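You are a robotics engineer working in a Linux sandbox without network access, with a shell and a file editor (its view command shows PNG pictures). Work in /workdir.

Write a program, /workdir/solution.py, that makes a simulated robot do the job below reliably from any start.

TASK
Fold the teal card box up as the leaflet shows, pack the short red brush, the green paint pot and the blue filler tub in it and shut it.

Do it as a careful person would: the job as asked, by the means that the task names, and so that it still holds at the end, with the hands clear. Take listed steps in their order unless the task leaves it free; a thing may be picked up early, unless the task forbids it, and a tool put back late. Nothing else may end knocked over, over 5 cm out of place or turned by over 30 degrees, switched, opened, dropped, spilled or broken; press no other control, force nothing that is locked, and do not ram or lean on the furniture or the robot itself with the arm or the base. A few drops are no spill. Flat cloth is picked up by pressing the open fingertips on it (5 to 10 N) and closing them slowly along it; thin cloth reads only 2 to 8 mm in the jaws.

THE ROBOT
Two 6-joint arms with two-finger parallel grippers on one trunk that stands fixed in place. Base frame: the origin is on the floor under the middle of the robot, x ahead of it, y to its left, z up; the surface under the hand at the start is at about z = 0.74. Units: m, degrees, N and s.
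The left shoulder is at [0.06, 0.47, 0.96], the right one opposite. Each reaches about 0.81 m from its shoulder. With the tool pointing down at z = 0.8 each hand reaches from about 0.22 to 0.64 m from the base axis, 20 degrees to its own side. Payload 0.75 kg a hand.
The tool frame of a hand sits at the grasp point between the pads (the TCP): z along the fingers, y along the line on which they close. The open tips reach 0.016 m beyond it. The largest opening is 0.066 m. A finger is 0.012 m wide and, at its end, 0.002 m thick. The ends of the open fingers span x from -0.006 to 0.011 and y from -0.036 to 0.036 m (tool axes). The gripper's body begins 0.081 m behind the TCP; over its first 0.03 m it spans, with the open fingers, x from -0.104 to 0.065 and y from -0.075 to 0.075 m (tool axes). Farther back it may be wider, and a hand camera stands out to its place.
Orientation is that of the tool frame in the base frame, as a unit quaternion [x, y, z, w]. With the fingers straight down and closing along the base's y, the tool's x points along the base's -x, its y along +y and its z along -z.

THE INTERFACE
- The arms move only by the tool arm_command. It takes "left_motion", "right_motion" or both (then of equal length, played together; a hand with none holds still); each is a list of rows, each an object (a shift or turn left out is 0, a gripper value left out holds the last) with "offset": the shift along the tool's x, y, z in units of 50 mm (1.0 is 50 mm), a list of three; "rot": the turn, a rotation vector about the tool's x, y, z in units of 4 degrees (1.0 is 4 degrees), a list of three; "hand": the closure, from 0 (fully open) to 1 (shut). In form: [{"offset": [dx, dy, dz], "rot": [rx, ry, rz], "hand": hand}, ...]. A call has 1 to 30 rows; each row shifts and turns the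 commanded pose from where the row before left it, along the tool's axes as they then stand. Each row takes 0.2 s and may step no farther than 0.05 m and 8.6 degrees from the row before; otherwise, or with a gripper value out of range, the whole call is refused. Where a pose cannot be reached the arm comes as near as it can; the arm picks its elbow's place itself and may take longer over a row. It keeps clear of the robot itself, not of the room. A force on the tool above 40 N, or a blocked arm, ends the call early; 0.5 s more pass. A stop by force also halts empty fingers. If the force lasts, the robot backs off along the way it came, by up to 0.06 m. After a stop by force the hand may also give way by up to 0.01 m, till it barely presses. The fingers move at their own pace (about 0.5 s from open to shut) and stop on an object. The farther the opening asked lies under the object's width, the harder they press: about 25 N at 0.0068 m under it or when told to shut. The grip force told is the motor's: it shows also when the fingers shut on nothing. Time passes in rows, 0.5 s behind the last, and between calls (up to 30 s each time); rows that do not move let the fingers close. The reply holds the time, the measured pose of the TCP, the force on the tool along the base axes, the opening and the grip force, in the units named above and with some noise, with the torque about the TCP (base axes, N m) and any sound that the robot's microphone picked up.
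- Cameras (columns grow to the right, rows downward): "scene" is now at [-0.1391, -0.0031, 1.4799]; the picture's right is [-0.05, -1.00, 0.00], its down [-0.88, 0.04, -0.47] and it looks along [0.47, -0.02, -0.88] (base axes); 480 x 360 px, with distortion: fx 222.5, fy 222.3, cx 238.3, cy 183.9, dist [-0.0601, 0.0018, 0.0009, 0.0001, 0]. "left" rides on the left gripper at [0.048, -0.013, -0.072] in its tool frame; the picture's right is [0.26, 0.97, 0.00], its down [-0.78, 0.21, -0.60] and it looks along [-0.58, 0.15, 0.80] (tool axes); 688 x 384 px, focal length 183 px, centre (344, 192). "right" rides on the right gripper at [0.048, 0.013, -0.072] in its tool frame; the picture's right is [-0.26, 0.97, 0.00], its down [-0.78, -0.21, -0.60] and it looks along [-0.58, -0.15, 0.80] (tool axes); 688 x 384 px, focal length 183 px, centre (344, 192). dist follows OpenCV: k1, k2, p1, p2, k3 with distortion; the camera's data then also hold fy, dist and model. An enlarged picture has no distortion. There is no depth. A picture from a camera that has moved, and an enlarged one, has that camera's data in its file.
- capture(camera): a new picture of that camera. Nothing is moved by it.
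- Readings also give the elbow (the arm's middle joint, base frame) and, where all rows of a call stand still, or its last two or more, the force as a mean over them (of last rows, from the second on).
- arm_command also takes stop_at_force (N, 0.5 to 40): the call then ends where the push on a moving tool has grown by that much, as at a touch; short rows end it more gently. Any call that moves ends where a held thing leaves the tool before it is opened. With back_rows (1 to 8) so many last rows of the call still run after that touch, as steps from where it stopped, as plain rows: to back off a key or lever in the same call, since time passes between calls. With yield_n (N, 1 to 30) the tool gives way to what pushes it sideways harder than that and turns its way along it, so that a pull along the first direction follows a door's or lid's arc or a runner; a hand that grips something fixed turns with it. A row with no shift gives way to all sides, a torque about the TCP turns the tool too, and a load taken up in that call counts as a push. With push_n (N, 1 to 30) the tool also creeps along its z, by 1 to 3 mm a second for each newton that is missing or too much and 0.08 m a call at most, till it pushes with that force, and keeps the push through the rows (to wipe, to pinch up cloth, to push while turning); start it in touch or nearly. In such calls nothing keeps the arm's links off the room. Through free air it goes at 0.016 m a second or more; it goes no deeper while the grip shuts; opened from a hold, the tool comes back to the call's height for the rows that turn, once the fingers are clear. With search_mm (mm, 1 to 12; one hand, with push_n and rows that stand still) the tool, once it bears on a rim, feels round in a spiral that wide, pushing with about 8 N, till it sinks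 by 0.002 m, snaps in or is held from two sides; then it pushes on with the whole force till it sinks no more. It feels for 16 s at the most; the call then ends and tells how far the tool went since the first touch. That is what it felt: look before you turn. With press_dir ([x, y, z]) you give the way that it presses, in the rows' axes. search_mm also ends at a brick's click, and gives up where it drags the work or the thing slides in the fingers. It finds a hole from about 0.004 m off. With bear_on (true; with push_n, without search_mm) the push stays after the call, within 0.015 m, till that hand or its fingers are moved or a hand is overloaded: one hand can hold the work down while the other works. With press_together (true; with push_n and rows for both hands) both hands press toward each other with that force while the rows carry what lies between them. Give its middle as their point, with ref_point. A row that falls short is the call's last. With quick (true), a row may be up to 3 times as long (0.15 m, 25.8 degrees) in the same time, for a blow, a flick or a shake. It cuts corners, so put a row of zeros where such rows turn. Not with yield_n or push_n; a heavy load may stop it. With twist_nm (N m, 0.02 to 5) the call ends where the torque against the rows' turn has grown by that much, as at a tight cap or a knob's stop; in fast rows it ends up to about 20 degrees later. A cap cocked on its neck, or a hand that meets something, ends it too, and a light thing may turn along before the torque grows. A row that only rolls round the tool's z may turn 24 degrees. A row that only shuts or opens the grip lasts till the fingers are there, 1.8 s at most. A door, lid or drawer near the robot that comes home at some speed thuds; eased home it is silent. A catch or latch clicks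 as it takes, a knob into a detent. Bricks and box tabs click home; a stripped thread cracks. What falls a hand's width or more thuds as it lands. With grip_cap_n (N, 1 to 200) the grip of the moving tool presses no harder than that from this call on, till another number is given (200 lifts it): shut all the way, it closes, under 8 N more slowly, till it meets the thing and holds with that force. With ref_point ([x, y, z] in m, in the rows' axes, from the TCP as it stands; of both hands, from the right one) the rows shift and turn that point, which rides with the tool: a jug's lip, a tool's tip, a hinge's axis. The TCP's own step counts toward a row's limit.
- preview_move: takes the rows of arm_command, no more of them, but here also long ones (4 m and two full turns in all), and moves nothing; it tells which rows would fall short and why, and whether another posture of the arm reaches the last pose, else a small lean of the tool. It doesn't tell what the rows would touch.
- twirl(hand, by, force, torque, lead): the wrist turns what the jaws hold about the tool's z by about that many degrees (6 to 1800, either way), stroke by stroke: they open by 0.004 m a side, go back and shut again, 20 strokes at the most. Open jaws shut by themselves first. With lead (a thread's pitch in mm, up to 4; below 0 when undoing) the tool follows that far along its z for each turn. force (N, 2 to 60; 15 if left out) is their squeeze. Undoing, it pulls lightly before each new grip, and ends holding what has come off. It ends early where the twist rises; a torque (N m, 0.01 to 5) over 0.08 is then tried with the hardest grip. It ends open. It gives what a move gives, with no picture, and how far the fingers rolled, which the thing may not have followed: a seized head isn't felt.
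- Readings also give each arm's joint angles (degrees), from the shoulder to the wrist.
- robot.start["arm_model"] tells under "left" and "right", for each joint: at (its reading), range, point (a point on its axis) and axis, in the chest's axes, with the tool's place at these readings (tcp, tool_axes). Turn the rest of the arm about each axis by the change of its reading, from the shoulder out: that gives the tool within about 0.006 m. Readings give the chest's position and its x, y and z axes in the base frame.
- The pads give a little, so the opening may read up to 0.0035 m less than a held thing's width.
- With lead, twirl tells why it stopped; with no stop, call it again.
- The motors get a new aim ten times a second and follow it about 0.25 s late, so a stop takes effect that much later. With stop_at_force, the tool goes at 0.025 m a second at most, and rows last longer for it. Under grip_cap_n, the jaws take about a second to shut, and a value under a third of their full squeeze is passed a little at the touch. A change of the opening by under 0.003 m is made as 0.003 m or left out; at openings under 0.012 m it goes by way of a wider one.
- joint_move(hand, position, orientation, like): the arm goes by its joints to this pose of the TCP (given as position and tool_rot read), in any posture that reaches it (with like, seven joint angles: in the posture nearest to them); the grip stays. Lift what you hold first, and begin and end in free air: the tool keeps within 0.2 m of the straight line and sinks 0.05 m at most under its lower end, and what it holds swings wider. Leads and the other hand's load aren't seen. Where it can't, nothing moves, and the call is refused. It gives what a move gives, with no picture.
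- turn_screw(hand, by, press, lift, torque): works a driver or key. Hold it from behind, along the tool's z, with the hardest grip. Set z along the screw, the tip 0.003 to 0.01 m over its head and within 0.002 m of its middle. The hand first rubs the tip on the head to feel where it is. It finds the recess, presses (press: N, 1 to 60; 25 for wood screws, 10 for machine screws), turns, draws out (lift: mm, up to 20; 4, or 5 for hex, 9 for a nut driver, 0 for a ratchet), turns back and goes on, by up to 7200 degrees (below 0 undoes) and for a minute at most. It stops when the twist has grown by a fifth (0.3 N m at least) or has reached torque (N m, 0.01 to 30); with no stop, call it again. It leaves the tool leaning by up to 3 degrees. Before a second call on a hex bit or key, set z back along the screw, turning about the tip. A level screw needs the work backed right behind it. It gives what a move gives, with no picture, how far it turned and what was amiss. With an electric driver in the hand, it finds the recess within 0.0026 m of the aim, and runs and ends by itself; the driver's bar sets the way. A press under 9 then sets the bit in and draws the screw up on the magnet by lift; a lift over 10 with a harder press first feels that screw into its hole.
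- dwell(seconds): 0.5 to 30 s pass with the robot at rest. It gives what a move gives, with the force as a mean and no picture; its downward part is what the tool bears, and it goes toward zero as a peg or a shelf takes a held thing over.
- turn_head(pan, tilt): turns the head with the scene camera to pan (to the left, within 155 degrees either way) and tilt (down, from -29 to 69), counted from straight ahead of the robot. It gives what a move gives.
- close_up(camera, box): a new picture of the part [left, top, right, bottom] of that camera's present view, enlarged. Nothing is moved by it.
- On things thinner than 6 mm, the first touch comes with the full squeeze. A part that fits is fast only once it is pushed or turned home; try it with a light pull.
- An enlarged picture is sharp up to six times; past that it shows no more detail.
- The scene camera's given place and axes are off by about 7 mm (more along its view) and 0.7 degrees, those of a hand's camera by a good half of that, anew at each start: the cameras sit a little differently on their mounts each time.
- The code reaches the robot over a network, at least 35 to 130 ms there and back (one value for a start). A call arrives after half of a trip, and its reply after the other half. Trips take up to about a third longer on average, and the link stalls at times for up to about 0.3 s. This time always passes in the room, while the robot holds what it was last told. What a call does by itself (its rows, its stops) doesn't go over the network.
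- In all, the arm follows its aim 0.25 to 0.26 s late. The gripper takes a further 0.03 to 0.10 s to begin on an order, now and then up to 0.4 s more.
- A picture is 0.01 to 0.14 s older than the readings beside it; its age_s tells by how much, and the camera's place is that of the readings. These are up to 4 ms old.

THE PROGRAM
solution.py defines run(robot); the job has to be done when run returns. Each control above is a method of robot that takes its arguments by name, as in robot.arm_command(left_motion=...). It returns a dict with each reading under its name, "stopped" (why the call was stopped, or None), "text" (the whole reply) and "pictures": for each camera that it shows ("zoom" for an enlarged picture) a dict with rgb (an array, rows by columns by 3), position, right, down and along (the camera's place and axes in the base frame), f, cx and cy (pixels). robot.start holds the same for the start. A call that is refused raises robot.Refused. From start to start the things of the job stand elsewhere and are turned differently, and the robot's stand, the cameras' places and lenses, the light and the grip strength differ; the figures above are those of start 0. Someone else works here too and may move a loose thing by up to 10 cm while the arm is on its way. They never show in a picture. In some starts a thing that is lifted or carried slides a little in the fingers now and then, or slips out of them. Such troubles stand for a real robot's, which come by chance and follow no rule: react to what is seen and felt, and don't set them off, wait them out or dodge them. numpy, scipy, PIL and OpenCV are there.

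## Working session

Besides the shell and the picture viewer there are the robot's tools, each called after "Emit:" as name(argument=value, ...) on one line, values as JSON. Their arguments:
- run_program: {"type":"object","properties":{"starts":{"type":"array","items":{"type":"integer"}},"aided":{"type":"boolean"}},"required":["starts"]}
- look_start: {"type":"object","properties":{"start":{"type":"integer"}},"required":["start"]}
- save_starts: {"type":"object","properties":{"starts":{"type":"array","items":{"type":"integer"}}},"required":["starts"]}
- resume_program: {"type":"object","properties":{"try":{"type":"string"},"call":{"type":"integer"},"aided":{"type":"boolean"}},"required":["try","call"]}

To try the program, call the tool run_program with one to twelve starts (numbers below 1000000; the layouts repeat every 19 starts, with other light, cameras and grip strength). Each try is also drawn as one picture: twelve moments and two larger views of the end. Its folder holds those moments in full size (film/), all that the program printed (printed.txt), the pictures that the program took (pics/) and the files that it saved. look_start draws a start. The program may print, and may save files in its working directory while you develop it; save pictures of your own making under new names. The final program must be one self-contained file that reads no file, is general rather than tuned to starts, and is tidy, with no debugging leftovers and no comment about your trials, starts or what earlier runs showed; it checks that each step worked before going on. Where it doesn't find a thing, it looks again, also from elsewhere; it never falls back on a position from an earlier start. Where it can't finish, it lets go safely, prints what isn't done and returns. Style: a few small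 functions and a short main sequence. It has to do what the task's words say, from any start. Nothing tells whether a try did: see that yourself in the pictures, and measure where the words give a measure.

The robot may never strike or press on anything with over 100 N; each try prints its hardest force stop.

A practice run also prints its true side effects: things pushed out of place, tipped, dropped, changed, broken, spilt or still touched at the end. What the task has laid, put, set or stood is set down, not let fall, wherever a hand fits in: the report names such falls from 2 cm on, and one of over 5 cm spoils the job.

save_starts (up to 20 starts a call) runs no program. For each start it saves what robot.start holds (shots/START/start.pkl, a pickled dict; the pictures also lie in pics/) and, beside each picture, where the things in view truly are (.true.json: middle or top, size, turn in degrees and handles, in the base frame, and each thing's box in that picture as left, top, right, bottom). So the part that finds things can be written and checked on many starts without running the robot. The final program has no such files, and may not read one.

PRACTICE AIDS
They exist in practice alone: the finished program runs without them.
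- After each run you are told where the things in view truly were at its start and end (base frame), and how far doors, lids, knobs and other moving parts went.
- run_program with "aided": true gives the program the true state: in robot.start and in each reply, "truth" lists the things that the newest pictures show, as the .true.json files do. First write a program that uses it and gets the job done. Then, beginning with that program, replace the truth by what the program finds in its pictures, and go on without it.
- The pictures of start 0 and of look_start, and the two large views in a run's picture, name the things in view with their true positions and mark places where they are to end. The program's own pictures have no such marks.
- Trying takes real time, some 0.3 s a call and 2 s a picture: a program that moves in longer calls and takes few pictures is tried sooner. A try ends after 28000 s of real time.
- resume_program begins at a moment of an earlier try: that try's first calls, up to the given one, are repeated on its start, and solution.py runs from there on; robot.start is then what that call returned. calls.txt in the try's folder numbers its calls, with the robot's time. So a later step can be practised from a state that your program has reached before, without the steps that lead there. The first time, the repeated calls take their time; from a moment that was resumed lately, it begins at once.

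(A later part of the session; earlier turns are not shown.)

```bash
cd /workdir && cat src/f_ops.py
```

```text
# ---------------------------------------------------------------- hand movements

class Fork:
    """Poses of an open hand astride a crease, given by one fingertip in the crease's frame."""

    def __init__(self, box, name, camera, along=0, tilt=0, finger=1):
        self.box, self.name, self.camera, self.along, self.tilt, self.finger = box, name, camera, along, tilt, finger
        self.swing = self.sink = 0
        self.outer = np.sign(self.frame[:3, 1] @ camera)

    @property
    def frame(self):
        return self.box.crease(self.name) @ pose((0, self.along, -self.sink))

    def at(self, x, z, lean, gap, fx=0, fz=0):
        tip = np.array([0, self.finger * self.outer * gap / 2, 0])
        floor = (2 + (gap + 2) * (self.finger < 0)) * sin(lean) + 5 * abs(sin(self.tilt)) - 0.4
        R = turn(Z, -self.outer * self.swing) @ turn(Y, lean) @ turn(X, -self.outer * self.tilt)
        hand = pose((x, 0, max(z, floor)), R) @ aim(0, -Z, self.outer * X)
        return Step(self.frame @ hand @ pose(-tip), gap, self.frame[:3, :3] @ (fx, 0, fz), tip)

    def on_edge(self, length, angle, lean, gap, inward=0, along=0, overlap=0):
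        """The fingertip at the edge of a panel bent by an angle, or past the edge by an overlap."""
        R = turn(-Y, angle)
        x, _, z = R @ (length, 0, -CARD / 2) - turn(-Y, max(angle, 90 - lean)) @ X * overlap
        fx, _, fz = R @ (-inward, 0, along)
        return self.at(x, z, lean, gap, fx, fz)

    def tip_of(self, arm):
        return apply(inv(self.frame) @ arm.T, (0, self.finger * self.outer * arm.gap / 2, 0))[::2]

    def angle_of(self, arm):
        return heading(self.tip_of(arm)) + np.degrees(CARD / 2 / np.linalg.norm(self.tip_of(arm)))


class Holder:
    """A hand that keeps the box on the table."""

    def __init__(self, arm, T, force):
        self.arm, self.T, self.force = arm, T, force

    def step(self, share=1):
        return Step(self.T, None, -share * self.force * Z)

    def against(self, arm, steps):
        """Hold against the other hand's sideways push while it takes its steps."""
        def counter(step):
            push = -0.6 * step.force * [1, 1, 0]
            lever = (apply(step.T, step.at) - self.T[:3, 3]) * [1, 1, 0]
            return Step(self.T, None, push - self.force * Z, twist=np.cross(lever, push))
        play({arm: steps, self.arm: [counter(step) for step in steps]})


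class Hands(Workplace):
    """The movements that the job is made of."""

    def hover(self, arm, T, gap):
        """Come over a pose given in the box's frame, and see that the box hasn't been moved meanwhile."""
        before = self.box.T
        arm.travel(before @ raised(T, 62 - T[2, 3]), gap)
        self.look()
        if distance(before, self.box.T) > 15:
            raise Trouble('the box has been moved')
        return self.box.T @ T

    def pin(self, arm, u, v, tilt, force=20, gap=58, swing=0):
        """Press the box down with two fingertips, feeling for the height at which they meet it."""
        hand = aim((0, 0, CARD + 5 * sin(tilt)), (0, -arm.side * sin(tilt), -cos(tilt)), arm.side * X)
        T = self.hover(arm, pose((u, v, 0), turn(Z, swing)) @ hand, gap)
        holder, above = Holder(arm, raised(T, 3), force), raised(T, 15)
        arm.follow([Step(P) for P in line(arm.goal, above, 15) + line(above, holder.T, 5)]
                   + [holder.step(share) for share in np.linspace(0, 1, 5)])
        for _ in range(4):
            miss = arm.T[2, 3] - holder.T[2, 3] - 1
            if abs(miss) > 1:
                holder.T = raised(holder.T, miss)
                arm.follow([holder.step()] * 2)
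        print('pin height', holder.T[2, 3] - T[2, 3])  #dev
        self.rep('pinned', arm, '-')  #dev
        return holder

    def haul(self, holders, to):
        """Drag the flat blank along by the fingertips that pin it; returns how far it has lagged behind any of them."""
        paths = {}
        for holder in holders:
            poses = [P @ inv(self.box.T) @ holder.T for P in line(self.box.T, to, 10, 2)]
            pull = 0.45 * holder.force * unit(poses[-1][:3, 3] - holder.T[:3, 3])
            holder.T = poses[-1]
            paths[holder.arm] = [Step(T, None, pull - holder.force * Z) for T in poses + poses[-1:] * 2] + [holder.step()] * 2
        play(paths)
        self.box.T = to
        self.look()
        self.rep('hauled', holders[-1].arm, '-')  #dev
        return max(distance(holder.T, self.box.T @ inv(to) @ holder.T) for holder in holders)

    def fetch(self, to):
        """Drag the blank to a station: the right hand brings it near, and it takes both to turn it."""
        yaw, holders, lag = heading(self.box.T[:3, 0]), [], 0
        if abs(self.box.T[1, 3] - to[1, 3]) > 25 or not self.box.is_at(to, 90, 4):
            spots = (np.clip(10 - 1.2 * yaw, 10, 50), -185), (50, -150), (55, -110)
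            spot = max(spots, key=lambda spot: min(apply(self.box.T, (*spot, 0))[0], 285))
            holders.append(self.pin(self.R, *spot, 0, 12, 50, -yaw))
            askew = max(0, -yaw - 8)
            nearer = on_table(max(to[0, 3] + askew, 322 + 3 * askew), to[1, 3], yaw)
            if distance(self.box.T, nearer) > 25 and self.haul(holders, nearer) > 50:
                return
        u = np.clip(470 - apply(self.box.T, 109 * Y)[0], -45, 0)
        spot = (u, 109, 25, 15) if holders else (0, 10, 33, 14)
        holders.append(self.pin(self.L, *spot, 50, -heading(self.box.T[:3, 0])))
        for _ in range(3):
            if lag < 35 and not self.box.is_at(to, 5, 2 if len(holders) > 1 else 5):
                lag += self.haul(holders, to)

    def grip_wall(self, arm, name, camera, inset=0, radius=26, along=0, tilt=0):
        x, _, z = turn(-Y, self.box.angle[name]) @ (radius, 0, inset)
        T = self.hover(arm, inv(self.box.T) @ Fork(self.box, name, camera, along, tilt).at(x, z, 0, 0).T, 30)
        arm.follow([Step(P) for P in line(arm.goal, T, 10)] + [Step(T, 0)] * 3)
        self.rep('gripped', arm, name)  #dev
        if arm.gap < 1 or arm.gap > 14:
            raise Trouble(f'the {name} is not between the fingers')
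        return Holder(arm, T, 8)

    def grip_front(self):
        return self.grip_wall(self.L, 'front wall', -X, 3.3, 20)

    def slide(self, grip, to):
        """Move the box by the wall that is gripped."""
        T = to @ inv(self.box.T) @ grip.T
        grip.arm.follow([grip.step(0)] + [Step(P) for P in line(grip.T, T, 12, 3)] + [Step(T)] * 2)
        grip.T, self.box.T = T, to

    def pry(self, holder, arm, fork, push):
        """Hook a fingertip under a flat panel: one of its corners is pushed against the edge and rocked up, carrying
        the edge along, while the other stays on the table and is then swung into the gap."""
        length, tilt, steps = extent(fork.name), fork.tilt, []
        fork.sink = 7 * (apply(fork.frame, length * X)[0] < self.near - 8)
        for x, z, rocked, swing, inward, down in keyed(
                (9, 22, 0.1, 12, 0, 0), (5, 9, 4, 0.1, 12, 0, 0), (1, 9, 0, 0.1, 12, 0, 1), (2, 9, 0, 0.1, 12, 0, 5),
                (5, 2, 0, 0.1, 12, 7, 5), (4, 2, 0, 0.1, 12, push, 4), (7, 1, 0, 1, 12, push, 4), (1, 1, 0, 1, 12, push, 4),
                (5, -1, 0, 1, -1, push, 3)):
            fork.tilt, fork.swing = rocked * tilt, swing * np.sign(tilt)
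            steps.append(fork.at(length + x, z, 9, 62, -inward, -down))
        arm.travel(Fork(self.box, fork.name, fork.camera, fork.along).at(length + 9, 30, 0, 62).T, 62)
        holder.against(arm, steps)
        self.rep('pried', arm, fork.name)  #dev

    def break_in(self, holder, arm, fork, push):
        """Pry a flat panel up and lift it until its crease keeps a bend that a fingertip can get well under."""
        def lifting(angle, share=1, reach=0):
            inward, along = push - angle / 12, min(angle / 18, 1) * 270 / length
            return fork.on_edge(length + reach, angle, 9, 62, share * inward, share * along, 1)
        self.pry(holder, arm, fork, push)
        length, top = extent(fork.name), 20
        holder.against(arm, [lifting(angle) for angle in (7, 10, 13, 16, 19, 20, 20)])
        self.rep(f'up {fork.angle_of(arm):.0f} {fork.tip_of(arm)}', arm, fork.name)  #dev
        for wanted, most in (22, 11), (20, 6):
            lacking = min(wanted - np.degrees((fork.tip_of(arm)[1] - 0.2) / length), most)
            if fork.tip_of(arm)[0] > length / 2 and lacking > 0:
                holder.against(arm, [lifting(*key) for key in keyed((top,), (4, top + lacking), (3, top + lacking))])
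                top += lacking
                self.rep(f'more {top:.0f} {fork.tip_of(arm)}', arm, fork.name)  #dev
        self.rep(f'held {fork.angle_of(arm):.0f} {fork.tip_of(arm)}', arm, fork.name)  #dev
        past_crease = fork.tip_of(arm)[0] < 2
        holder.against(arm, [lifting(top, *key) for key in keyed((0.5, 0), (2, 0, 2), (2, 0, 14))])
        if past_crease:
            raise Trouble('the fingertip has slipped off the edge')
        self.box.angle[fork.name] = 8
        self.glance()
        self.rep('off', arm, fork.name)  #dev

    def sweep(self, holder, arm, fork, top, overlap, lean, hold):
        """Get a fingertip under a panel's edge, fold the panel over, and hold it there while the crease sets."""
        def behind(angle, along):
            return fork.on_edge(length, angle, lean, 24, 0, along, overlap)
        length = extent(fork.name)
        arm.go(fork.at(length + 8, 6, 8, 60).T, gap=60, step=8)
        holder.against(arm, [fork.at(x, 0, 8, 60, -inward, -down) for x, inward, down in
                             keyed((length + 8, 0, 1), (2, length + 7, 0, 3), (4, length - 3, 9, 2))])
        self.rep('under', arm, fork.name)  #dev
        self.box.angle[fork.name] = 50
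        holder.against(arm, [fork.on_edge(length, *key) for key in keyed(
            (12, 8, 60, 11, 3, 6), (4, 30, 8, 60, 7, 4, overlap), (4, 55, 10, 50, 2, 4, overlap),
            (5, 85, 14, 36, 0, 4.5, overlap), (10, top - 4, lean, 24, 0, 6, overlap))])
        self.box.angle[fork.name] = aimed = top - 4
        self.glance()
        self.rep(f'top {fork.angle_of(arm):.0f}/{top:.0f}', arm, fork.name)  #dev
        for _ in range(3):
            if abs(top - fork.angle_of(arm)) > 2:
                aimed += np.clip(top - fork.angle_of(arm), -8, 12)
                holder.against(arm, [behind(aimed, 6)] * 2)
                self.rep(f'top {fork.angle_of(arm):.0f}', arm, fork.name)  #dev
        self.robot.dwell(seconds=hold)
        holder.against(arm, [behind(*key) for key in keyed((top, 5), (7, 0.55 * top, 0))])
        arm.go(raised(fork.on_edge(length, 0.55 * top, 8, 24).T, 30))
        self.box.angle.update({**dict.fromkeys(family(fork.name), -18), fork.name: 0.665 * (top - 11)})

    def fold_ear(self, arm, name, radius, top=143):
        """Push an ear round its upright crease with one fingertip, low down so that its wall stays upright."""
        fork = Fork(self.box, PANELS[name][0], arm.side * Y, tilt=15)
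        hinge = self.box.crease(name)[:3, 3] * [1, 1, 0] + (TABLE + 11) * Z
        inward, forward = -fork.frame[:3, 0], self.box.crease(name)[:3, 0]
        hand = fork.at(0, 0, 4, 0).T[:3, :3]
        finger = np.array([(a * (5 + 0.3 * s), b * fork.outer * (2 + 0.38 * s), -s)
                           for a in (1, -1) for b in (0, 1) for s in (0, 28)]) @ hand.T

        def behind(angle, gap, clear, force):
            along, normal = forward * cos(angle) + inward * sin(angle), inward * cos(angle) - forward * sin(angle)
            tip = hinge + min(radius, radius + 0.47 * angle) * along - normal * ((finger @ normal).max() + CARD / 2 + clear)
            at = fork.outer * gap / 2 * Y
            return Step(pose(tip, hand) @ pose(-at), gap, force * normal, at)
        arm.travel(behind(-55, 62, 2, 0).T, 62)
        arm.follow([behind(*key) for key in keyed((-55, 62, 2, 0), (5, -10, 62, 0, 0.5), (6, 40, 44, 0, 1.2),
                                                  (6, 90, 30, 0, 1), (7, top, 24, 0, 1.5))])
        self.rep('top', arm, name, PANELS[name][0])  #dev
        self.robot.dwell(seconds=7)
        arm.follow([behind(*key) for key in keyed((top, 24, 0, 1), (7, 75, 24, 3, 0))])
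        arm.go(raised(arm.goal, 45))
        self.box.angle[name] = 0.665 * (top - 11)

    def slip_under(self, grip, arm, fork, length, depth, tipping):
        """Tip the box by the wall that is gripped, and put a fingertip under the edge that rises."""
        level, steps = self.box.T, [fork.at(x, 3, 40, 62) for x in np.linspace(length + 14, length - depth, 6)]
        arm.travel(steps[0].T, 62)
        self.slide(grip, level @ tipping)
        self.rep('tipped', grip.arm, fork.name)  #dev
        arm.follow(steps)
        self.slide(grip, level)
        self.rep('under', arm, fork.name)  #dev

    def stand_up(self, holder, arm, fork, length, overlap, hold, top, rest):
        """Raise a wall by the far edge of the panels that hang on it, pushing lightly so that they stay straight."""
        rows, lift = int(length / 25) + 2, 250 / length
        holder.against(arm, [fork.on_edge(length, angle, lean, 62, *more) for angle, lean, *more in keyed(
            (700 / length, 40, 1, 0.5 * lift, overlap), (rows, 25, 40, 0.7 * lift, lift, overlap),
            (rows, 50, 40, 0, 0.7 * lift, overlap), (rows + 3, top, 25, 0, lift, 24))])
        self.rep('stand', arm, fork.name)  #dev
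        self.robot.dwell(seconds=hold)
        holder.against(arm, [fork.on_edge(length, angle, 25, 62, 0, *more) for angle, *more in
                             keyed((top, lift, 24), (rows, rest, 0, 10), (3, rest, 0, -12), (2, rest + 4, 0, -25))])
        self.box.angle[fork.name] = 42

    def roll_over(self, holder, arm, fork):
        """Stand the front wall up and roll its inner wall over the ears, one finger leading and one backing the wall."""
        def rolled(wall, top, bend, radius, lean, gap, force):
            R = turn(-Y, wall + bend)
            hinge = turn(-Y, wall) @ (45.3 * X + turn(-Y, top) @ X * 6.7)
            (x, _, z), (fx, _, fz) = hinge + R @ (radius, 0, -CARD / 2 - 2 * max(sin(wall + bend), 0)), R @ Z * force
            return fork.at(x, z, lean, max(gap, (2 - x) / cos(lean)), min(fx, 0), fz)
        wall = self.box.angle['front wall']
        if self.box.angle['inner wall'] > 20:
            keys = (wall, 40, 90, 36, 40, 62, 0), (9, 90, 70, 100, 30, 20, 42, 3)
            arm.travel(rolled(*keys[0]).T, 62, height=110)
        else:
            keys = ((wall - 4, 0, 0, 40, 20, 30, 0), (4, wall + 13, 0, 0, 36, 20, 40, 0.5), (7, 90, 0, 0, 36, 20, 60, 3),
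                    (7, 90, 30, 45, 34, 20, 51, 6), (6, 90, 55, 80, 24, 20, 44, 8))
            arm.travel(fork.at(97 * cos(wall) + 16, 97 * sin(wall) - 9, 20, 30).T, 30, height=120)
        self.box.angle.update({'wall top': 80, 'inner wall': 100})
        holder.against(arm, [rolled(*key) for key in keyed(
            *keys, (5, 90, 90, 100, 12, 20, 20, 14), (8, 90, 95, 105, 12, 20, 20, 14), (6, 90, 95, 115, 33, 16, 20, 6),
            (4, 90, 95, 135, 35, 6, 20, 5), (4, 90, 95, 150, 38, 0, 20, 5))])
        self.rep(f'rolled {fork.tip_of(arm)}', arm, *FRONT)  #dev

    def click_home(self, holder, arm, fork):
        """Squeeze the inner wall against the front wall, and rock it downward until its tabs click into their slots."""
        def closing(x, z, lean, down, opening=1):
            step = fork.at(x, z, lean, (1.6 - x) * cos(lean) - (47 - z) * sin(min(lean, 0)), 0, -down)
            step.gap *= opening
            return step
        arm.clicks = 0
        keys = keyed((-27, 11, 0, 3), (3, -22, 8, -5, 2), (3, -15, 6, -6, 1), (3, -7, 6, 2, 2))
        holder.against(arm, [closing(*key) for key in keys] + [closing(-7, 6, 2, 2, 0)] * 4)
        self.rep(f'squeezed {fork.tip_of(arm)} {arm.grip}', arm, *FRONT)  #dev
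        for lean, down in (-10, 12), (-14, 14), (-18, 16), (-18, 20):
            if not arm.clicks:
                arm.follow([closing(-7, 6, *key, 0) for key in keyed((4, 4), (3, 2, down), (8, lean, down), (4, 0, 8))])
                self.rep(f'rocked {lean}', arm, *FRONT)  #dev
        gap = 30 if arm.clicks else 66
        arm.follow([fork.at(-3 - opening / 2, z, 0, opening) for z, opening in keyed((9, 9), (4, 12, gap), (5, 90, gap))])
        self.rep('out', arm, *FRONT)  #dev
        self.box.angle['front wall'] = 90 if arm.clicks else 50

    def astride(self, arm, wall, lid, reach, u, down=0, squeeze=0):
        """One fingertip on the lid, u from its middle, and the other lower down beside the wing on that side."""
        out, tilt = -arm.side, (-4 if arm.side > 0 else np.interp(wall + lid, (90, 155), (50, 38)))
        top = self.box.T @ pose((0, -86.5, CARD / 2), turn(X, 180 - wall)) @ pose(45 * Y, turn(X, -lid))
        slant, lean = turn(X, wall + lid + tilt - 180), turn(Y, out * 22)
        R = lean @ slant if arm.side > 0 else slant @ lean
        hand = pose((out * u, reach, CARD / 2 + 5 * abs(slant[1, 2])), R) @ aim(0, -Z, X) @ pose(out * 33 * Y)
        return Step(top @ hand, 66, top[:3, :3] @ (-out * squeeze, 0, -down), out * 33 * Y * np.sign(squeeze - 0.1))

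    def press_lid(self, arms, *keys):
        """Take hands astride the lid through keys of its angle, their u, their push and their squeeze."""
        play({arm: [self.astride(arm, 90, lid, 100, *more) for lid, *more in keyed(*keys)] for arm in arms})
        self.box.angle.update({'back wall': 90, 'lid': keyed(*keys)[-1][0]})
        self.rep(f'lid {keys[-1]}', arms[-1], *LID)  #dev

    def swing_lid(self, holder):
        """Stand the back wall up by the lid, and bring the lid forward until its wings are just over the sides."""
        R, wall, lid = self.R, self.box.angle['back wall'] - 12, min(self.box.angle['lid'], 34)
        steps = [self.astride(R, *key) for key in keyed(
            (wall, lid, 190, 52, 0), (3, wall, lid, 150, 52, 0), (5, max(60, wall), lid, 145, 52, 0.5),
            (6, 90, lid, 130, 52, 1.5), (7, 90, 34, 100, 52, 2.5))]
        R.travel(steps[0].T, 66, height=150)
        holder.against(R, steps)
        holder.arm.withdraw()
        self.box.angle.update({'back wall': 90, 'lid': 35})
        self.rep('swung', R, *LID)  #dev

    def tuck_wings(self):
        """Squeeze the wings together with both hands, and lower the lid until they are between the sides."""
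        L, R = self.L, self.R
        L.go(pose((0, 90, 20)) @ L.goal)
        self.glance()
        ready = self.astride(L, 90, 31, 100, 54).T
        L.travel(pose((0, 160, 60)) @ ready, 66, height=200)
        L.go(pose((0, -5, 60)) @ ready, ready)
        self.press_lid((L, R), (34, 53, 1, 0), (2, 35, 44, 1, 0), (8, 38, 18, 1, 11), (1, 38, 18, 1, 11))
        span = (apply(R.T, 33 * Y) - apply(L.T, -33 * Y)) @ self.box.T[:3, 0]
        print('span', span)  #dev
        if span > 163:
            raise Trouble('the wings have not gone in')
        self.press_lid((L, R), (38, 18, 1, 11), (6, 62, 18, 2, 9), (1, 62, 18, 2, 9), (4, 64, 36, 2, 0))
        L.go(pose((-10, 0, 70)) @ L.goal, pose((-10, 160, 90)) @ L.goal)
        self.box.angle.update({'far wing': 88, 'near wing': 88})
        pic = self.glance(40)
        for wing in 'far wing', 'near wing':
            measure(pic, self.box, wing, range(0, 76, 5), 400)
            if self.box.angle[wing] < 80:
                raise Trouble(f'the {wing} is outside')

    def tuck_flap(self):
        """Push the flap back with the left fingertips while the right hand presses the lid home."""
        def prongs(v, z, push=0):
            return Step(self.box.T @ aim((0, v, z), (0, -sin(40), -cos(40)), -X), 50, -push * self.box.T[:3, 1])
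        L, R = self.L, self.R
        L.travel(prongs(135, 62).T, 50, height=110)
        self.press_lid([R], (self.box.angle['lid'], 36, 2), (3, 73, 36, 3))
        self.glance(30)
        L.follow([prongs(*key) for key in keyed((125, 60, 0), (3, 92, 59, 0), (4, 78.5, 59, 1.5))])
        self.rep('prongs', L, *LID)  #dev
        self.snap('prongs', (0, 50, 50), 40)  #dev
        self.press_lid([R], (73, 36, 3), (4, 80, 36, 4))
        L.follow([prongs(*key) for key in keyed((78.5, 59), (2, 92, 63), (3, 140, 75))])
        self.press_lid([R], (80, 36, 4), (4, 90, 36, 4))
        self.robot.dwell(seconds=8)
        self.press_lid([R], (90, 36, 4), (3, 90, 38, 0), (4, 82, 42, 0))
        R.go(pose((-30, -50, 60)) @ R.goal)
        self.box.angle.update({'lid': 91, 'flap': 90})

    def grasp(self, thing, farthest):
        """A thing's pose, turned as the left hand best takes it, and how far that hand leans to keep its wrist near."""
        walls = apply(self.box.T, rim(PANELS['base'][3])[:, :3])[:, :2]
        near = [(other.spine(other.T), other.width / 2) for other in self.things if other is not thing] + [(walls, 5)]

        def cost(choice):
            T, nod = choice
            room = min(np.linalg.norm(thing.low_parts(T, nod) - points, axis=-1).min() - radius for points, radius in near)
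            return 5 * self.L.overreach(T @ thing.hold(nod)) - min(room, 22) + abs(heading(T[:3, 0])) / 20 + nod / 3
        yaws = [(heading(thing.T[:3, 0]) + 110) % 180 - 110] if thing.long else range(-100, 61, 20)
        nods = np.interp(max(thing.T[0, 3], farthest), (380, 480), (0, 20)), 28, 38
        return min([(on_table(*thing.T[:2, 3], yaw), nod) for yaw in yaws for nod in nods], key=cost)

    def reach_for(self, thing, farthest):
        """Bring the open left hand over a thing, following it if it has been moved."""
        confirmed = False
        for _ in range(6):
            T, nod = self.grasp(thing, farthest)
            self.L.travel(raised(T @ pose(-1.5 * nod * thing.long * X) @ thing.hold(nod), 55), 66)
            seen = thing.find(self.L.picture(), T[:2, 3], 170)
            print('hand sees', thing.name, None if seen is None else difference(thing.T, seen)[[0, 1, 5]], 'yaw', heading(T[:3, 0]), 'nod', nod)  #dev
            if seen is not None:
                swung, thing.T = (heading(seen[:3, 0]) - heading(T[:3, 0]) + 90) % 180 - 90, seen
                if distance(T, seen) < 15 and abs(swung * thing.long) < 15:
                    return pose(seen[:3, 3], turn(Z, swung * thing.long) @ T[:3, :3]), nod
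            elif confirmed:
                return T, nod
            else:
                self.clear_hands()
                self.find(thing)
                confirmed = distance(T, thing.T) < 8
        raise Trouble(f'the {thing.name} does not stay put')

    def put_down(self, thing, level):
        """Lower the left hand until what it holds is borne, which is early if that has slid in the fingers, and let go."""
        L, spot = self.L, raised(self.L.goal, level - self.L.goal[2, 3])
        with suppress(Trouble):
            for height, step in (22, 15), (14, 8), (7, 7), (0, 3):
                if L.gap > 3 and L.T[2, 3] < L.goal[2, 3] + 4.5:
                    L.go(raised(spot, height), step=step)
        thing.set_down = thing.fills(L.gap)
        self.rep('down', L, '-')  #dev
        L.follow([Step(L.goal, thing.width + 14)] * 3 + [Step(raised(L.goal, h)) for h in (5, 15, 35, 55)])

    def carry(self, thing, T, nod, to):
        """Pick a thing up, take it along just over what is in between, and set it down; back where it was if the box
        that it is to go into is no longer under it."""
        L, start, end, box = self.L, T @ thing.hold(nod), to @ thing.hold(nod), self.box.T
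        into_box = to[2, 3] > TABLE + 1
        height = 62 if into_box else 44
        L.go(raised(start, 45), start, gap=thing.opening, step=12)
        try:
            L.follow([Step(start, 0)] * 4)
            self.rep('grip', L, '-')  #dev
            if thing.fills(L.gap):
                L.go(raised(start, height), raised(end, height), step=20)
            if thing.fills(L.gap) and into_box:
                self.look()
                print('carried', self.robot.truth.get(ITEM[thing.name], {}).get('centre'), L.T[:3, 3], L.goal[:3, 3], difference(box, self.box.T)[[0, 1, 5]])  #dev
                over_box = abs(apply(inv(self.box.T), L.T[:3, 3])[:2]).max() < 80
                end = self.box.T @ inv(box) @ end if over_box else start
                L.go(raised(end, height), step=20)
        finally:
            self.put_down(thing, end[2, 3])


FRONT = ('front wall', 'wall top', 'inner wall', 'far front ear', 'near front ear', 'far side', 'near side')  #dev
LID = ('back wall', 'lid', 'flap', 'far wing', 'near wing')  #dev
```

View /workdir/runs/075_start248/film.png

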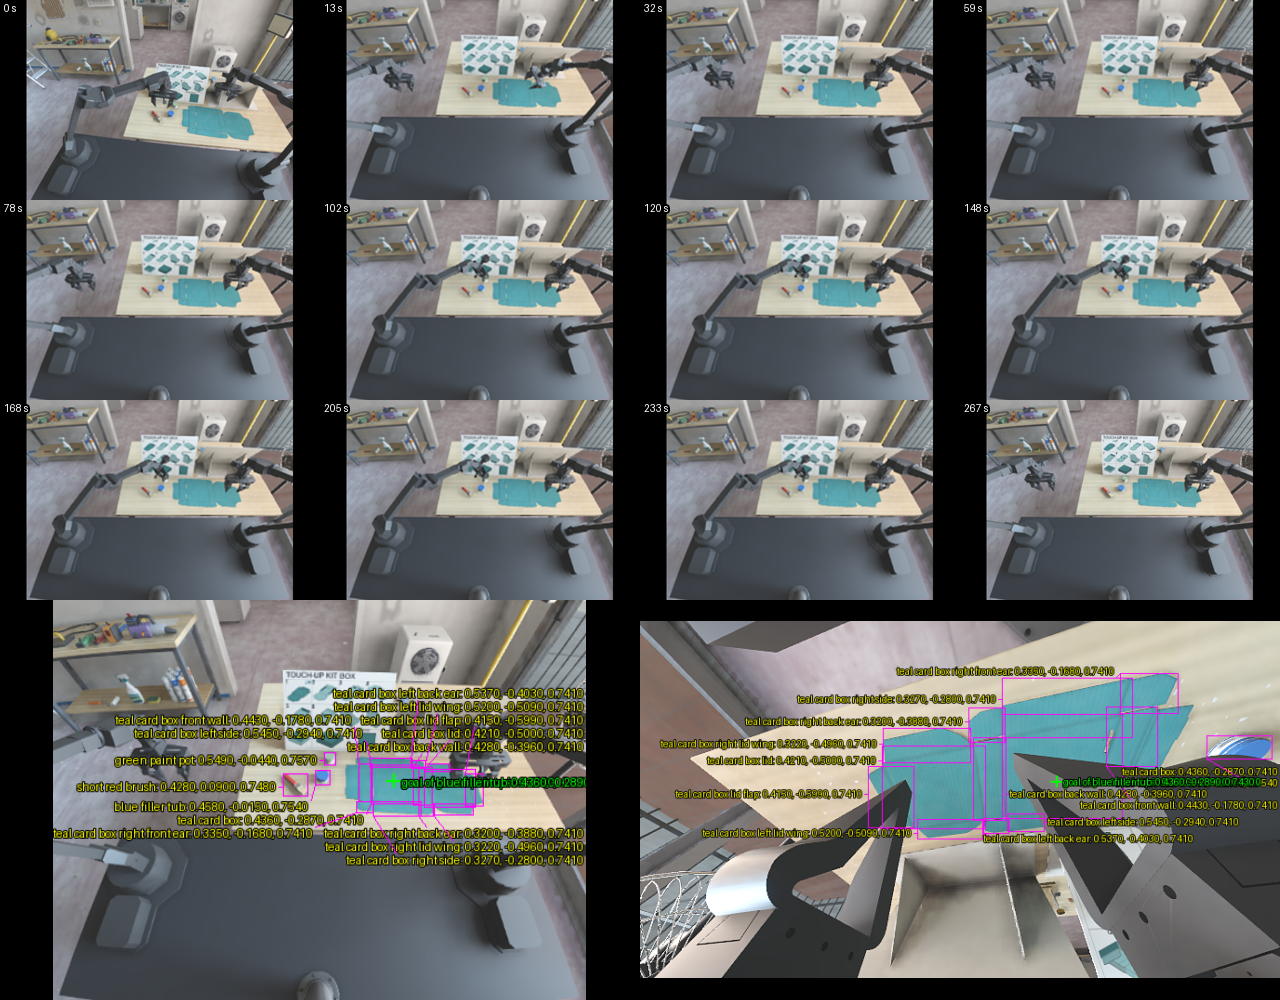

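```bash
cd /workdir && cat src/d_arm.py
```

```text
# ---------------------------------------------------------------- arms

TIP = pose((2.5, 0, 16))
DOWN = aim((0, 0, 0), -Z, Y)
JOINTS = [0, 1, 3, 4, 5, 6]
STIFFNESS = np.array([1.35, 4.7, 3.5, 0.55, 2.1, 0.4])


class Step:
    """A pose of the fingertips, the opening, the force exerted at a point of the hand, and a twist (N mm)."""

    def __init__(self, T, gap=None, force=(0, 0, 0), at=(0, 0, 0), twist=(0, 0, 0)):
        self.T, self.gap = T, gap
        self.force, self.at, self.twist = np.array([force, at, twist], float)


class Arm:
    """An arm with a model of its soft joints and of how far their readings are off."""

    def __init__(self, robot, name):
        self.robot, self.name, self.side = robot, name, 1 if name == 'left' else -1
        model, chest = robot.start['arm_model'][name], np.array(robot.start['chest position'])
        self.at, self.range = np.array(model['at'])[JOINTS], np.array(model['range'])[JOINTS]
        self.points, self.axes = (np.array(model['point'])[JOINTS] + chest) * 1000, unit(np.array(model['axis'])[JOINTS])
        self.home = pose((model['tcp'] + chest) * 1000, orthonormal(np.array(model['tool_axes']).T)) @ TIP
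        self.error, self.lead, self.views, self.clicks = np.zeros(12), np.zeros(6), [], 0
        self.read(robot.start)
        self.aimed = self.q
        self.lose_command()
        self.mount, self.mount_found, self.gains = inv(self.told) @ Picture(robot.start['pictures'][name]).T, False, 1

    def chain(self, q):
        T, points, axes = np.eye(4), [], []
        for point, axis, angle in zip(self.points, self.axes, q - self.at):
            points.append(apply(T, point))
            axes.append(T[:3, :3] @ axis)
            T = T @ about(point, axis, angle)
        return T @ self.home, np.array(points), np.array(axes)

    def solve(self, T, q):
        for _ in range(40):
            F, points, axes = self.chain(q)
            e = difference(F, T) * [1, 1, 1, 3, 3, 3]
            if np.linalg.norm(e) < 0.02:
                break
            J = np.vstack([np.cross(axes, F[:3, 3] - points).T * np.pi / 180, 3 * axes.T])
            step = np.linalg.solve(J.T @ J + 1e-3 * np.eye(6), J.T @ e)
            q = np.clip(q + step / max(1, abs(step).max() / 20), *self.range.T)
        return q, np.linalg.norm(e)

    def base(self, error):
        return about(np.array([350.0, 0, TABLE]), np.r_[error[9:11], 0], 1) @ pose(error[6:9])

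    def true_pose(self, q, error=None):
        error = self.error if error is None else error
        return self.base(error) @ self.chain(q + error[:6])[0]

    def joints_for(self, T, q):
        q, miss = self.solve(inv(self.base(self.error)) @ T, q + self.error[:6])
        if miss > 1:
            raise Trouble(f'the {self.name} hand cannot reach {T[:3, 3].round()}')
        return q - self.error[:6]

    def posture(self, T):
        """Joints for a pose, with the elbow up and the wrist bent down."""
        swing = -self.side * heading(T[:3, 3] - 216 * T[:3, 2] - self.points[0])
        roll = (swing + self.side * (heading(T[:3, 1]) - 90) + 180) % 360 - 180
        return self.joints_for(T, np.array([swing, 15, 85, 0, 75, roll]))

    def overreach(self, T):
        """How much farther from the shoulder than is good a pose puts the wrist."""
        return max(0, np.linalg.norm(T[:3, 3] - 216 * T[:3, 2] - self.points[1]) - 580)

    def read(self, reply):
        def get(key):
            return np.array(reply[f'{self.name}_{key}'])
        self.told = pose(get('position') * 1000, Rotation.from_quat(get('tool_rot')).as_matrix()) @ TIP
        self.q = self.solve(self.told, get('joint angles')[JOINTS])[0]
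        self.gap, self.grip = get('finger_gap') * 1000, get('grip_force')
        self.clicks += str(reply.get('heard')).count('click')

    def lose_command(self):
        """Estimate the commanded pose, which a stop leaves unknown."""
        self.command, self.drift = self.chain(self.q - 0.85 * self.slack(self.q)[0])[0], np.inf

    @property
    def T(self):
        return self.true_pose(self.q)

    @property
    def goal(self):
        return self.true_pose(self.aimed)

    def slack(self, q):
        """How far each joint sags under the arm's weight, and how far it trails for friction."""
        F, p, axes = self.chain(q)
        hand = F[:3, 3] - 130 * F[:3, 2]

        def lever(j, point):
            return np.cross(point - p[j], -Z) @ axes[j] / 100
        shoulder = 0.8 * lever(1, (p[1] + p[2]) / 2) + 0.8 * lever(1, (p[2] + p[4]) / 2) + lever(1, hand)
        sag = np.array([0, 0.07 + 0.137 * shoulder, 0.4, 0.6 * lever(3, hand), 0.06 + 0.43 * lever(4, hand), 0])
        return sag, np.array([0.33, 0.2 + 0.06 * abs(shoulder), 0.48, 0.25, 0.2, 0.35])

    def command_for(self, step):
        """The pose to ask for, so that the soft joints come to the step's pose and exert its force."""
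        q = self.joints_for(step.T, self.aimed)
        self.lead, self.aimed = np.clip(self.lead + (q - self.aimed) * 12, -1, 1), q
        sag, play = self.slack(q)
        F, points, axes = self.chain(q)
        torque = (np.cross(axes, apply(F, step.at) - points) @ step.force + axes @ step.twist) / 1000
        return self.chain(np.clip(q - sag + play * self.lead + torque / STIFFNESS, *self.range.T))[0]

    def rows_to(self, command, gap, count):
        start, rows = self.command @ inv(TIP), []
        poses = [between(start, command @ inv(TIP), i / count) for i in range(count + 1)]
        for A, B in zip(poses, poses[1:]):
            shift = inv(A) @ B
            rows.append({'offset': list(shift[:3, 3] / 50), 'rot': list(rotvec(shift[:3, :3]) / 4)})
            if gap is not None:
                rows[-1]['hand'] = float(np.clip(1 - gap / 66, 0, 1))
        self.command, self.drift = command, self.drift + count
        return rows

    def follow(self, steps):
        play({self: steps})

    def go(self, *poses, gap=None, step=25):
        poses = [self.goal, *poses]
        self.follow([Step(T, gap) for A, B in zip(poses, poses[1:]) for T in line(A, B, step)])

    def route(self, T, gap=None, height=75):
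        """Up to a height over the table, across by the joints, and down to the pose."""
        def lifted(P):
            return raised(P, max(0, TABLE + height - P[2, 3]))
        up, over = lifted(self.goal), lifted(T)
        start, end = self.joints_for(up, self.aimed), self.posture(over)
        count = int(max(abs(end - start).max() / 7, distance(up, over) / 35)) + 2
        across = [lifted(self.true_pose(q)) for q in np.linspace(start, end, count)[1:]]
        return [Step(P) for P in line(self.goal, up, 20)] + [Step(P, gap) for P in across + line(over, T, 20)]

    def travel(self, T, gap=None, height=75):
        self.follow(self.route(T, gap, height))

    def way_out(self):
        """Stop pressing, open a little, and back out along the fingers."""
        return [Step(self.goal, max(self.gap, 30))] * 3 + [Step(self.goal @ pose(-h * Z)) for h in (4, 12, 25, 45)]

    def withdraw(self):
        self.follow(self.way_out())

    def jump(self, T):
        """Go to a pose by the joints, after which the commanded pose is known again."""
        q = self.posture(T)
        tcp = self.chain(q)[0] @ inv(TIP)
        self.read(self.robot.joint_move(hand=self.name, position=list(tcp[:3, 3] / 1000), like=list(np.insert(q, 2, 0)),
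                                        orientation=list(Rotation.from_matrix(tcp[:3, :3]).as_quat())))
        self.aimed, self.command, self.drift = q, tcp @ TIP, 0

    def picture(self):
        pic = Picture(self.robot.capture(camera=self.name)['pictures'][self.name], self.gains)
        pic.T = self.T @ self.mount
        return pic

    def find_mount(self):
        """Correct the hand camera's colours by the card, and its place by the corners of the fingertips seen against it."""
        data = self.robot.close_up(camera=self.name, box=[244, 110, 444, 222])['pictures']['zoom']
        self.gains = TEAL / np.median(data['rgb'][:, 280:400], (0, 1))
        pic = Picture(data, self.gains)
        teal, green = pic.teal, pic.rgb[..., 1]
        dark = (teal < 0.55 * np.median(teal[:, 280:400])) & (green < 0.85 * np.median(green[:, 280:400]))
        labels = cv2.connectedComponents(opened(dark, 3) & cv2.dilate(opened(dark, 13), np.ones((7, 7))))[1]
        corners, found = np.array([[x, y * self.gap / 2, 0] for y in (-1, 1) for x in (5, -5)]), []
        for sign in -1, 1:
            column, row = pic.pixel(np.array([0, sign * (self.gap / 2 + 2), -14]), self.mount).astype(int).clip(30)
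            patch = labels[row - 30:row + 30, column - 30:column + 30]
            if not patch.any():
                return
            points = np.argwhere(labels == np.bincount(patch[patch > 0]).argmax())[:, ::-1]
            for across, down in ((1, -0.7), (1, 0.28)) if sign != self.side else ((0.5, -0.8), (1, -0.15)):
                reach = points @ unit([-sign * across, down])
                found.append(points[reach > reach.max() - 0.7].mean(0))
                points = points[np.linalg.norm(points - found[-1], axis=1) < 90]
        fit = least_squares(lambda x: (pic.pixel(corners, pose(x) @ self.mount) - found).ravel(), np.zeros(3), loss='soft_l1')
        print(self.name, 'mount', fit.x.round(1), fit.fun.round(1))  #dev
        if abs(fit.fun).max() < 7 and np.linalg.norm(fit.x) < 30:
            self.mount, self.mount_found = pose(fit.x) @ self.mount, True

    def calibrate(self, blank):
        """Learn where the hand truly is from its camera's view of the flat blank."""
        pic = self.picture()
        fit = locate_camera(pic, pic.T, blank, (30, 20, 12, 8, 5, 3, 2, 2))
        if fit:
            spread = np.linalg.inv(fit[1]) * 6 + np.diag([0.4, 0.4, 0.4, 0.15, 0.15, 0.15]) ** 2
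            self.views.append((self.q, fit[0], np.linalg.cholesky(np.linalg.inv(spread)).T))
            before = difference(self.T, fit[0] @ inv(self.mount))  #dev
            self.refit()
            print(self.name, 'view', fit[2], before.round(1), difference(self.T, fit[0] @ inv(self.mount)).round(1))  #dev
        else: print(self.name, 'view FAILED')  #dev

    def refit(self):
        """Fit the joints' errors and the base's to the views, leaving out those that disagree with the rest."""
        prior = np.array([1.5, 1, 1, 2.5, 2.5, 2.5, 10, 10, 10, 0.5, 0.5, 1])

        def miss(error):
            out = [error / prior]
            for q, camera, weight in self.views:
                D = inv(self.true_pose(q, error) @ self.mount) @ camera
                out.append(weight @ np.r_[D[:3, 3], rotvec(D[:3, :3])])
            return np.concatenate(out)
        self.error = least_squares(miss, np.zeros(12), loss='soft_l1', f_scale=2).x
        gaps = [distance(self.true_pose(q) @ self.mount, camera) for q, camera, _ in self.views]
        if max(gaps, default=0) > 7:
            print('DROPPED view', gaps)  #dev
            del self.views[np.argmax(gaps)]
            self.refit()


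def play(paths):
    """Take one arm or both through their steps, in time with each other."""
    arms, before, length = list(paths), [arm.aimed for arm in paths], max(map(len, paths.values()), default=0)
    try:
        todo = [[(arm.command_for(step), step.gap) for arm, step in zip(arms, steps)]
                for steps in zip(*(path + path[-1:] * (length - len(path)) for path in paths.values()))]
    except Trouble:
        for arm, q in zip(arms, before):
            arm.aimed = q
        raise
    while todo:
        rows, done = [], []
        for i, targets in enumerate(todo):
            count = max(len(line(arm.command @ inv(TIP), T @ inv(TIP), 48, 8.4)) for arm, (T, _) in zip(arms, targets))
            if rows and len(rows) + count > 30:
                break
            rows += zip(*(arm.rows_to(T, gap, count) for arm, (T, gap) in zip(arms, targets)))
            done += [i + 1] * count
        reply = arms[0].robot.arm_command(**{f'{arm.name}_motion': list(part) for arm, part in zip(arms, zip(*rows))})
        short = max(map(float, re.findall(r'short by ([\d.]+) m', reply['text'])), default=0)
        stop = reply['stopped'] or 'out of reach' * (short > 0.02)
        for arm in arms:
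            arm.read(reply)
            arm.drift += 1e5 * short
            if stop:
                arm.lose_command()
        if stop and 'left the tool' not in stop:
            for arm in arms:
                arm.aimed = arm.q
            raise Trouble(f'a move fell short: {stop}')
        todo = todo[done[int(stop.split()[3]) - 1] - 1 if stop else done[-1]:]
```

```bash
cd /workdir && cat src/e_look.py; grep -n "class Thing" -A90 src/c_vis.py
```

```text
# ---------------------------------------------------------------- the workplace

class Workplace:
    """The two arms, and what the cameras have shown of the table, the box and the things."""

    def __init__(self, robot):
        self.robot, self.L, self.R = robot, Arm(robot, 'left'), Arm(robot, 'right')
        self.box, self.things, self.correction = Box(on_table(400, -100)), things(), np.eye(4)
        self.gains, self.wide, self.near, self.left = white_balance(Picture(robot.start['pictures']['scene'])), None, None, None

    def clear_hands(self):
        rest = {arm: pose((300, arm.side * 420, TABLE + 190)) @ DOWN for arm in (self.L, self.R)}
        for _ in range(3):
            away = [arm for arm in rest if distance(arm.goal, rest[arm]) > 30]
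            with suppress(Trouble):
                play({arm: arm.way_out() for arm in away if arm.goal[2, 3] < TABLE + 45 or self.box.angle['lid'] > 20})
            with suppress(Trouble):
                play({arm: arm.route(rest[arm], height=120) for arm in away})
        if self.L.drift + self.R.drift > 300:
            for arm in rest:
                arm.jump(rest[arm])

    def ensure(self, what, act, done, tries=5):
        """Do a step, take the hands away and check it; try again if it didn't come off."""
        for _ in range(tries):
            try:
                act()
            except (Trouble, self.robot.Refused) as trouble:
                print(f'{what}: {trouble}')
            with suppress(Trouble, self.robot.Refused):
                self.clear_hands()
                if done():
                    return
        raise Trouble(what)

    def view(self, points, margin):
        """An enlarged picture of the part of the scene that holds the points."""
        p = self.wide.pixel(points)
        middle, half = (p.max(0) + p.min(0)) / 2, max((np.ptp(p, axis=0) + 2 * margin) / [8, 6]) * np.array([4, 3])
        corners = np.clip([middle - half, middle + half], 0, self.wide.teal.shape[::-1])
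        reply = self.robot.close_up(camera='scene', box=[int(c) for c in corners.ravel()])
        return Picture(reply['pictures']['zoom'], self.gains, self.correction)

    def survey(self, swing):
        for pan, tilt in (0, 58), (-25, 58), (25, 58), (0, 42):
            self.robot.turn_head(pan=pan, tilt=tilt)
            self.wide = Picture(self.robot.capture(camera='scene')['pictures']['scene'], self.gains, self.correction)
            if locate_box(self.wide, self.box, 300, swing):
                return
        raise Trouble('finding the box')

    def look(self):
        """See where the box is now; if it isn't near where it should be, look all over the table."""
        for attempt, margin in enumerate((12, 40, 12) * 2):
            if attempt == 3:
                self.survey(39)
            before, pic = self.box.T, self.view(np.vstack(self.box.outlines(self.wide.T[:3, 3])), margin)
            if locate_box(pic, self.box, 120, 30) and distance(before, self.box.T) < 40:
                self.seen(before)  #dev
                return pic
        raise Trouble('seeing the box')

    def glance(self, reach=20):
        """Correct the place of the box while a hand holds it, if enough of it shows."""
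        before = self.box.T  #dev
        pic = self.view(np.vstack(self.box.outlines(self.wide.T[:3, 3])), 12)
        locate_box(pic, self.box, reach, reach // 4)
        self.seen(before)  #dev
        return pic

    def inspect(self, *names):
        """Find the box with the hands clear and measure some creases; returns the first one's angle."""
        pic = self.look()
        for name in names:
            measure(pic, self.box, name, np.arange(-51 if 'ear' in name.split() else 0, self.box.angle[name] + 40, 3))
        locate_box(pic, self.box, 12, 3)
        for name in names:
            measure(pic, self.box, name, self.box.angle[name] + np.arange(-6, 7), 0)
        self.measured(names)  #dev
        return self.box.angle[names[0]]

    def inspect_lid(self):
        """Find the box however far its lid has sprung open; returns how far the lid has come round."""
        boxes = [self.box.with_lid(*angles) for angles in ((0, 0), (22, 0), (44, 0), (45, 18), (68, 40), (90, 62), (90, 91))]
        pic = self.view(np.vstack([P for box in boxes for P in box.outlines(self.wide.T[:3, 3])]), 15)
        fits = [(measure(pic, box, 'back wall', box.angle['back wall'] + np.arange(-12, 13, 4), 0), box)
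                for box in boxes if locate_box(pic, box, 120, 30)]
        self.box = max(fits, key=lambda fit: fit[0], default=(0, self.box))[1]
        return self.inspect('lid', 'back wall', 'lid') + self.box.angle['back wall']

    def find(self, *wanted):
        """Look for things with the head's camera and, if need be, with the left hand's from several places."""
        pic = self.view([(self.near + x, y, TABLE) for x in (0, 400) for y in (-130, self.left)], 8)
        for thing in wanted:
            T = thing.find(pic, (self.near + 100, 170), 300)
            for y in 300, 150, 0:
                if T is None:
                    self.L.travel(pose((self.near + 80, y, TABLE + 200)) @ DOWN, 66, height=200)
                    T = thing.find(self.L.picture(), (self.near + 100, 170), 300)
            self.clear_hands()
            if T is None:
                raise Trouble(f'finding the {thing.name}')
            thing.T = T
            self.found(thing)  #dev

    def get_bearings(self):
        """Find the box and the table's edges, and level the head's camera by the flat blank."""
        self.clear_hands()
        self.survey(180)
        pic = self.look()
        fit = locate_camera(pic, pic.T, self.box, (5, 3, 2, 2))
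        if fit:
            self.correction = inv(pic.T) @ fit[0]
            self.wide.T = self.wide.T @ self.correction
        self.near, self.left = table_edges(self.wide)
        print('correction', difference(np.eye(4), self.correction), 'edges', self.near, self.left)  #dev

    def recentre(self):
        """Shift the frame of the head's camera onto the robot's, by what both arms make of the difference."""
        shift = pose((*-(self.L.error[6:8] + self.R.error[6:8]) / 2, 0))
        self.correction = self.correction @ inv(self.wide.T) @ shift @ self.wide.T
        self.wide.T, self.box.T = shift @ self.wide.T, shift @ self.box.T
        self.near, self.left = self.near + shift[0, 3], self.left + shift[1, 3]
        self.gauge = self.gauge if self.gauge is None else self.gauge @ inv(shift)  #dev
        print('recentred', shift[:2, 3], 'edges', self.near, self.left, self.gauge is None or apply(self.gauge, (370, 0, 740)) - (370, 0, 740))  #dev
        for arm in self.L, self.R:
            arm.views = [(q, shift @ camera, weight) for q, camera, weight in arm.views]
            arm.refit()

    def calibrate(self, views, enough):
        """Hold each hand over the flat blank in several postures, until it has enough good views."""
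        for arm in self.R, self.L:
            for u, v, z, lean, nod, yaw in views:
                T = pose(apply(self.box.T, (u, arm.side * v, z)), turn((-arm.side * lean, -nod, 0), 1) @ turn(Z, yaw)) @ DOWN
                while arm.overreach(T):
                    T = pose(10 * unit(arm.points[1] - T[:3, 3]) * [1, 1, 0]) @ T
                arm.travel(T, 66, height=90)
                self.look()
                if not arm.mount_found:
                    arm.find_mount()
                arm.calibrate(self.box)
                if len(arm.views) >= enough and arm.mount_found:
                    break
            print(arm.name, 'error', arm.error)  #dev
            self.clear_hands()
        self.recentre()


197:class Thing:
198-    """One of the things to pack: its size, the colour that marks it and its place in the box."""
199-
200-    def __init__(self, name, length, width, height, place, colour):
201-        self.name, self.length, self.width, self.height, self.place, self.colour = name, length, width, height, place, colour
202-        self.long, self.opening, self.T, self.set_down = length > width, min(width + 22, 66), None, False
203-
204-    def hold(self, nod):
205-        """The pose of the fingertips that hold it, in its own frame."""
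206-        return pose((12 if self.long else 16) * Z, turn(-Y, nod)) @ DOWN @ pose(8 * Z)
207-
208-    def fills(self, gap):
209-        """Whether shut fingers that are so far apart hold it."""
210-        return self.width - 12 < gap < self.width + 3
211-
212-    def spine(self, T):
213-        """Points whose circles of the thing's width make up its outline."""
214-        return apply(T, np.outer(np.linspace(-0.5, 0.5, 7) * (self.length - self.width), X))[:, :2]
215-
216-    def low_parts(self, T, nod=0):
217-        """Where the open fingers come down beside it and, with a hand that leans far, the hand's camera."""
218-        return apply(T, [(x, s * (self.opening / 2 + 3), 0) for s in (-1, 1) for x in (0, -90 * (nod > 30))])[:, None, :2]
219-
220-    def find(self, pic, around, half):
221-        """Where in a square the thing stands, judged by its coloured lid or handle; None if that isn't seen."""
222-        step, long = 1.5, self.long
223-        points, rgb = plan(pic, around, half, self.height - 5, step)
224-        member = np.clip(self.colour(*np.moveaxis(np.log(rgb + 8), -1, 0)), 0, 1)
225-        wanted, found = np.array([19, 60] if long else [self.width] * 2), []
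226-        for blob in blobs(member, 600 / step ** 2):
227-            spread, axes = np.linalg.eigh(np.cov(points[blob][:, :2].T))
228-            misfit = abs(np.log(np.sqrt(spread * (12 if long else 16)) / wanted)).max()
229-            found.append((misfit - member[blob].mean() / 3, points[blob].mean(0), heading(axes[:, 1]) * long))
230-        if not found or min(f[0] for f in found) > 0.15:
231-            return None
232-        _, middle, yaw = min(found, key=lambda f: f[0])
233-        if not long:
234-            return on_table(*middle[:2])
235-        ways = [on_table(*middle[:2], yaw + flip) for flip in (0, 180)]
236-        return max(ways, key=lambda T: self.ferrule(pic, T)) @ pose(27 * X)
237-
238-    @staticmethod
239-    def ferrule(pic, T):
240-        """How clearly a grey strip beyond the handle's end stands out from its surroundings, and is no other thing."""
241-        def strip(image, y):
242-            return sample(image, pic.pixel(apply(T, [(x, y, 11) for x in range(38, 84, 2)])))
243-        red, green, blue = np.moveaxis(np.log(pic.rgb + 8), -1, 0)
244-        contrast = np.minimum(*(abs(strip(blue - red, 0) - strip(blue - red, y)) for y in (-24, 24)))
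245-        coloured = strip(green - red, 0) > 0.15
246-        return contrast[:8] @ ~coloured[:8] - 0.1 * coloured.sum()
247-
248-
249-def things():
250-    return [Thing('red brush', 119, 24, 17, (0, -42), lambda r, g, b: (r - np.maximum(g, b)) / 0.4 - 2 * abs(g - b)),
251-            Thing('blue tub', 50, 50, 28, (36, 16), lambda r, g, b: np.minimum(b - g - 0.12, g - r) / 0.25),
252-            Thing('green pot', 42, 42, 34, (-36, 16),
253-                  lambda r, g, b: np.min([g - r - 0.03, 0.42 - (g - r), 2 * (g - b) + 0.08, g - 4.3], 0) / 0.18)]
254-
255-
```

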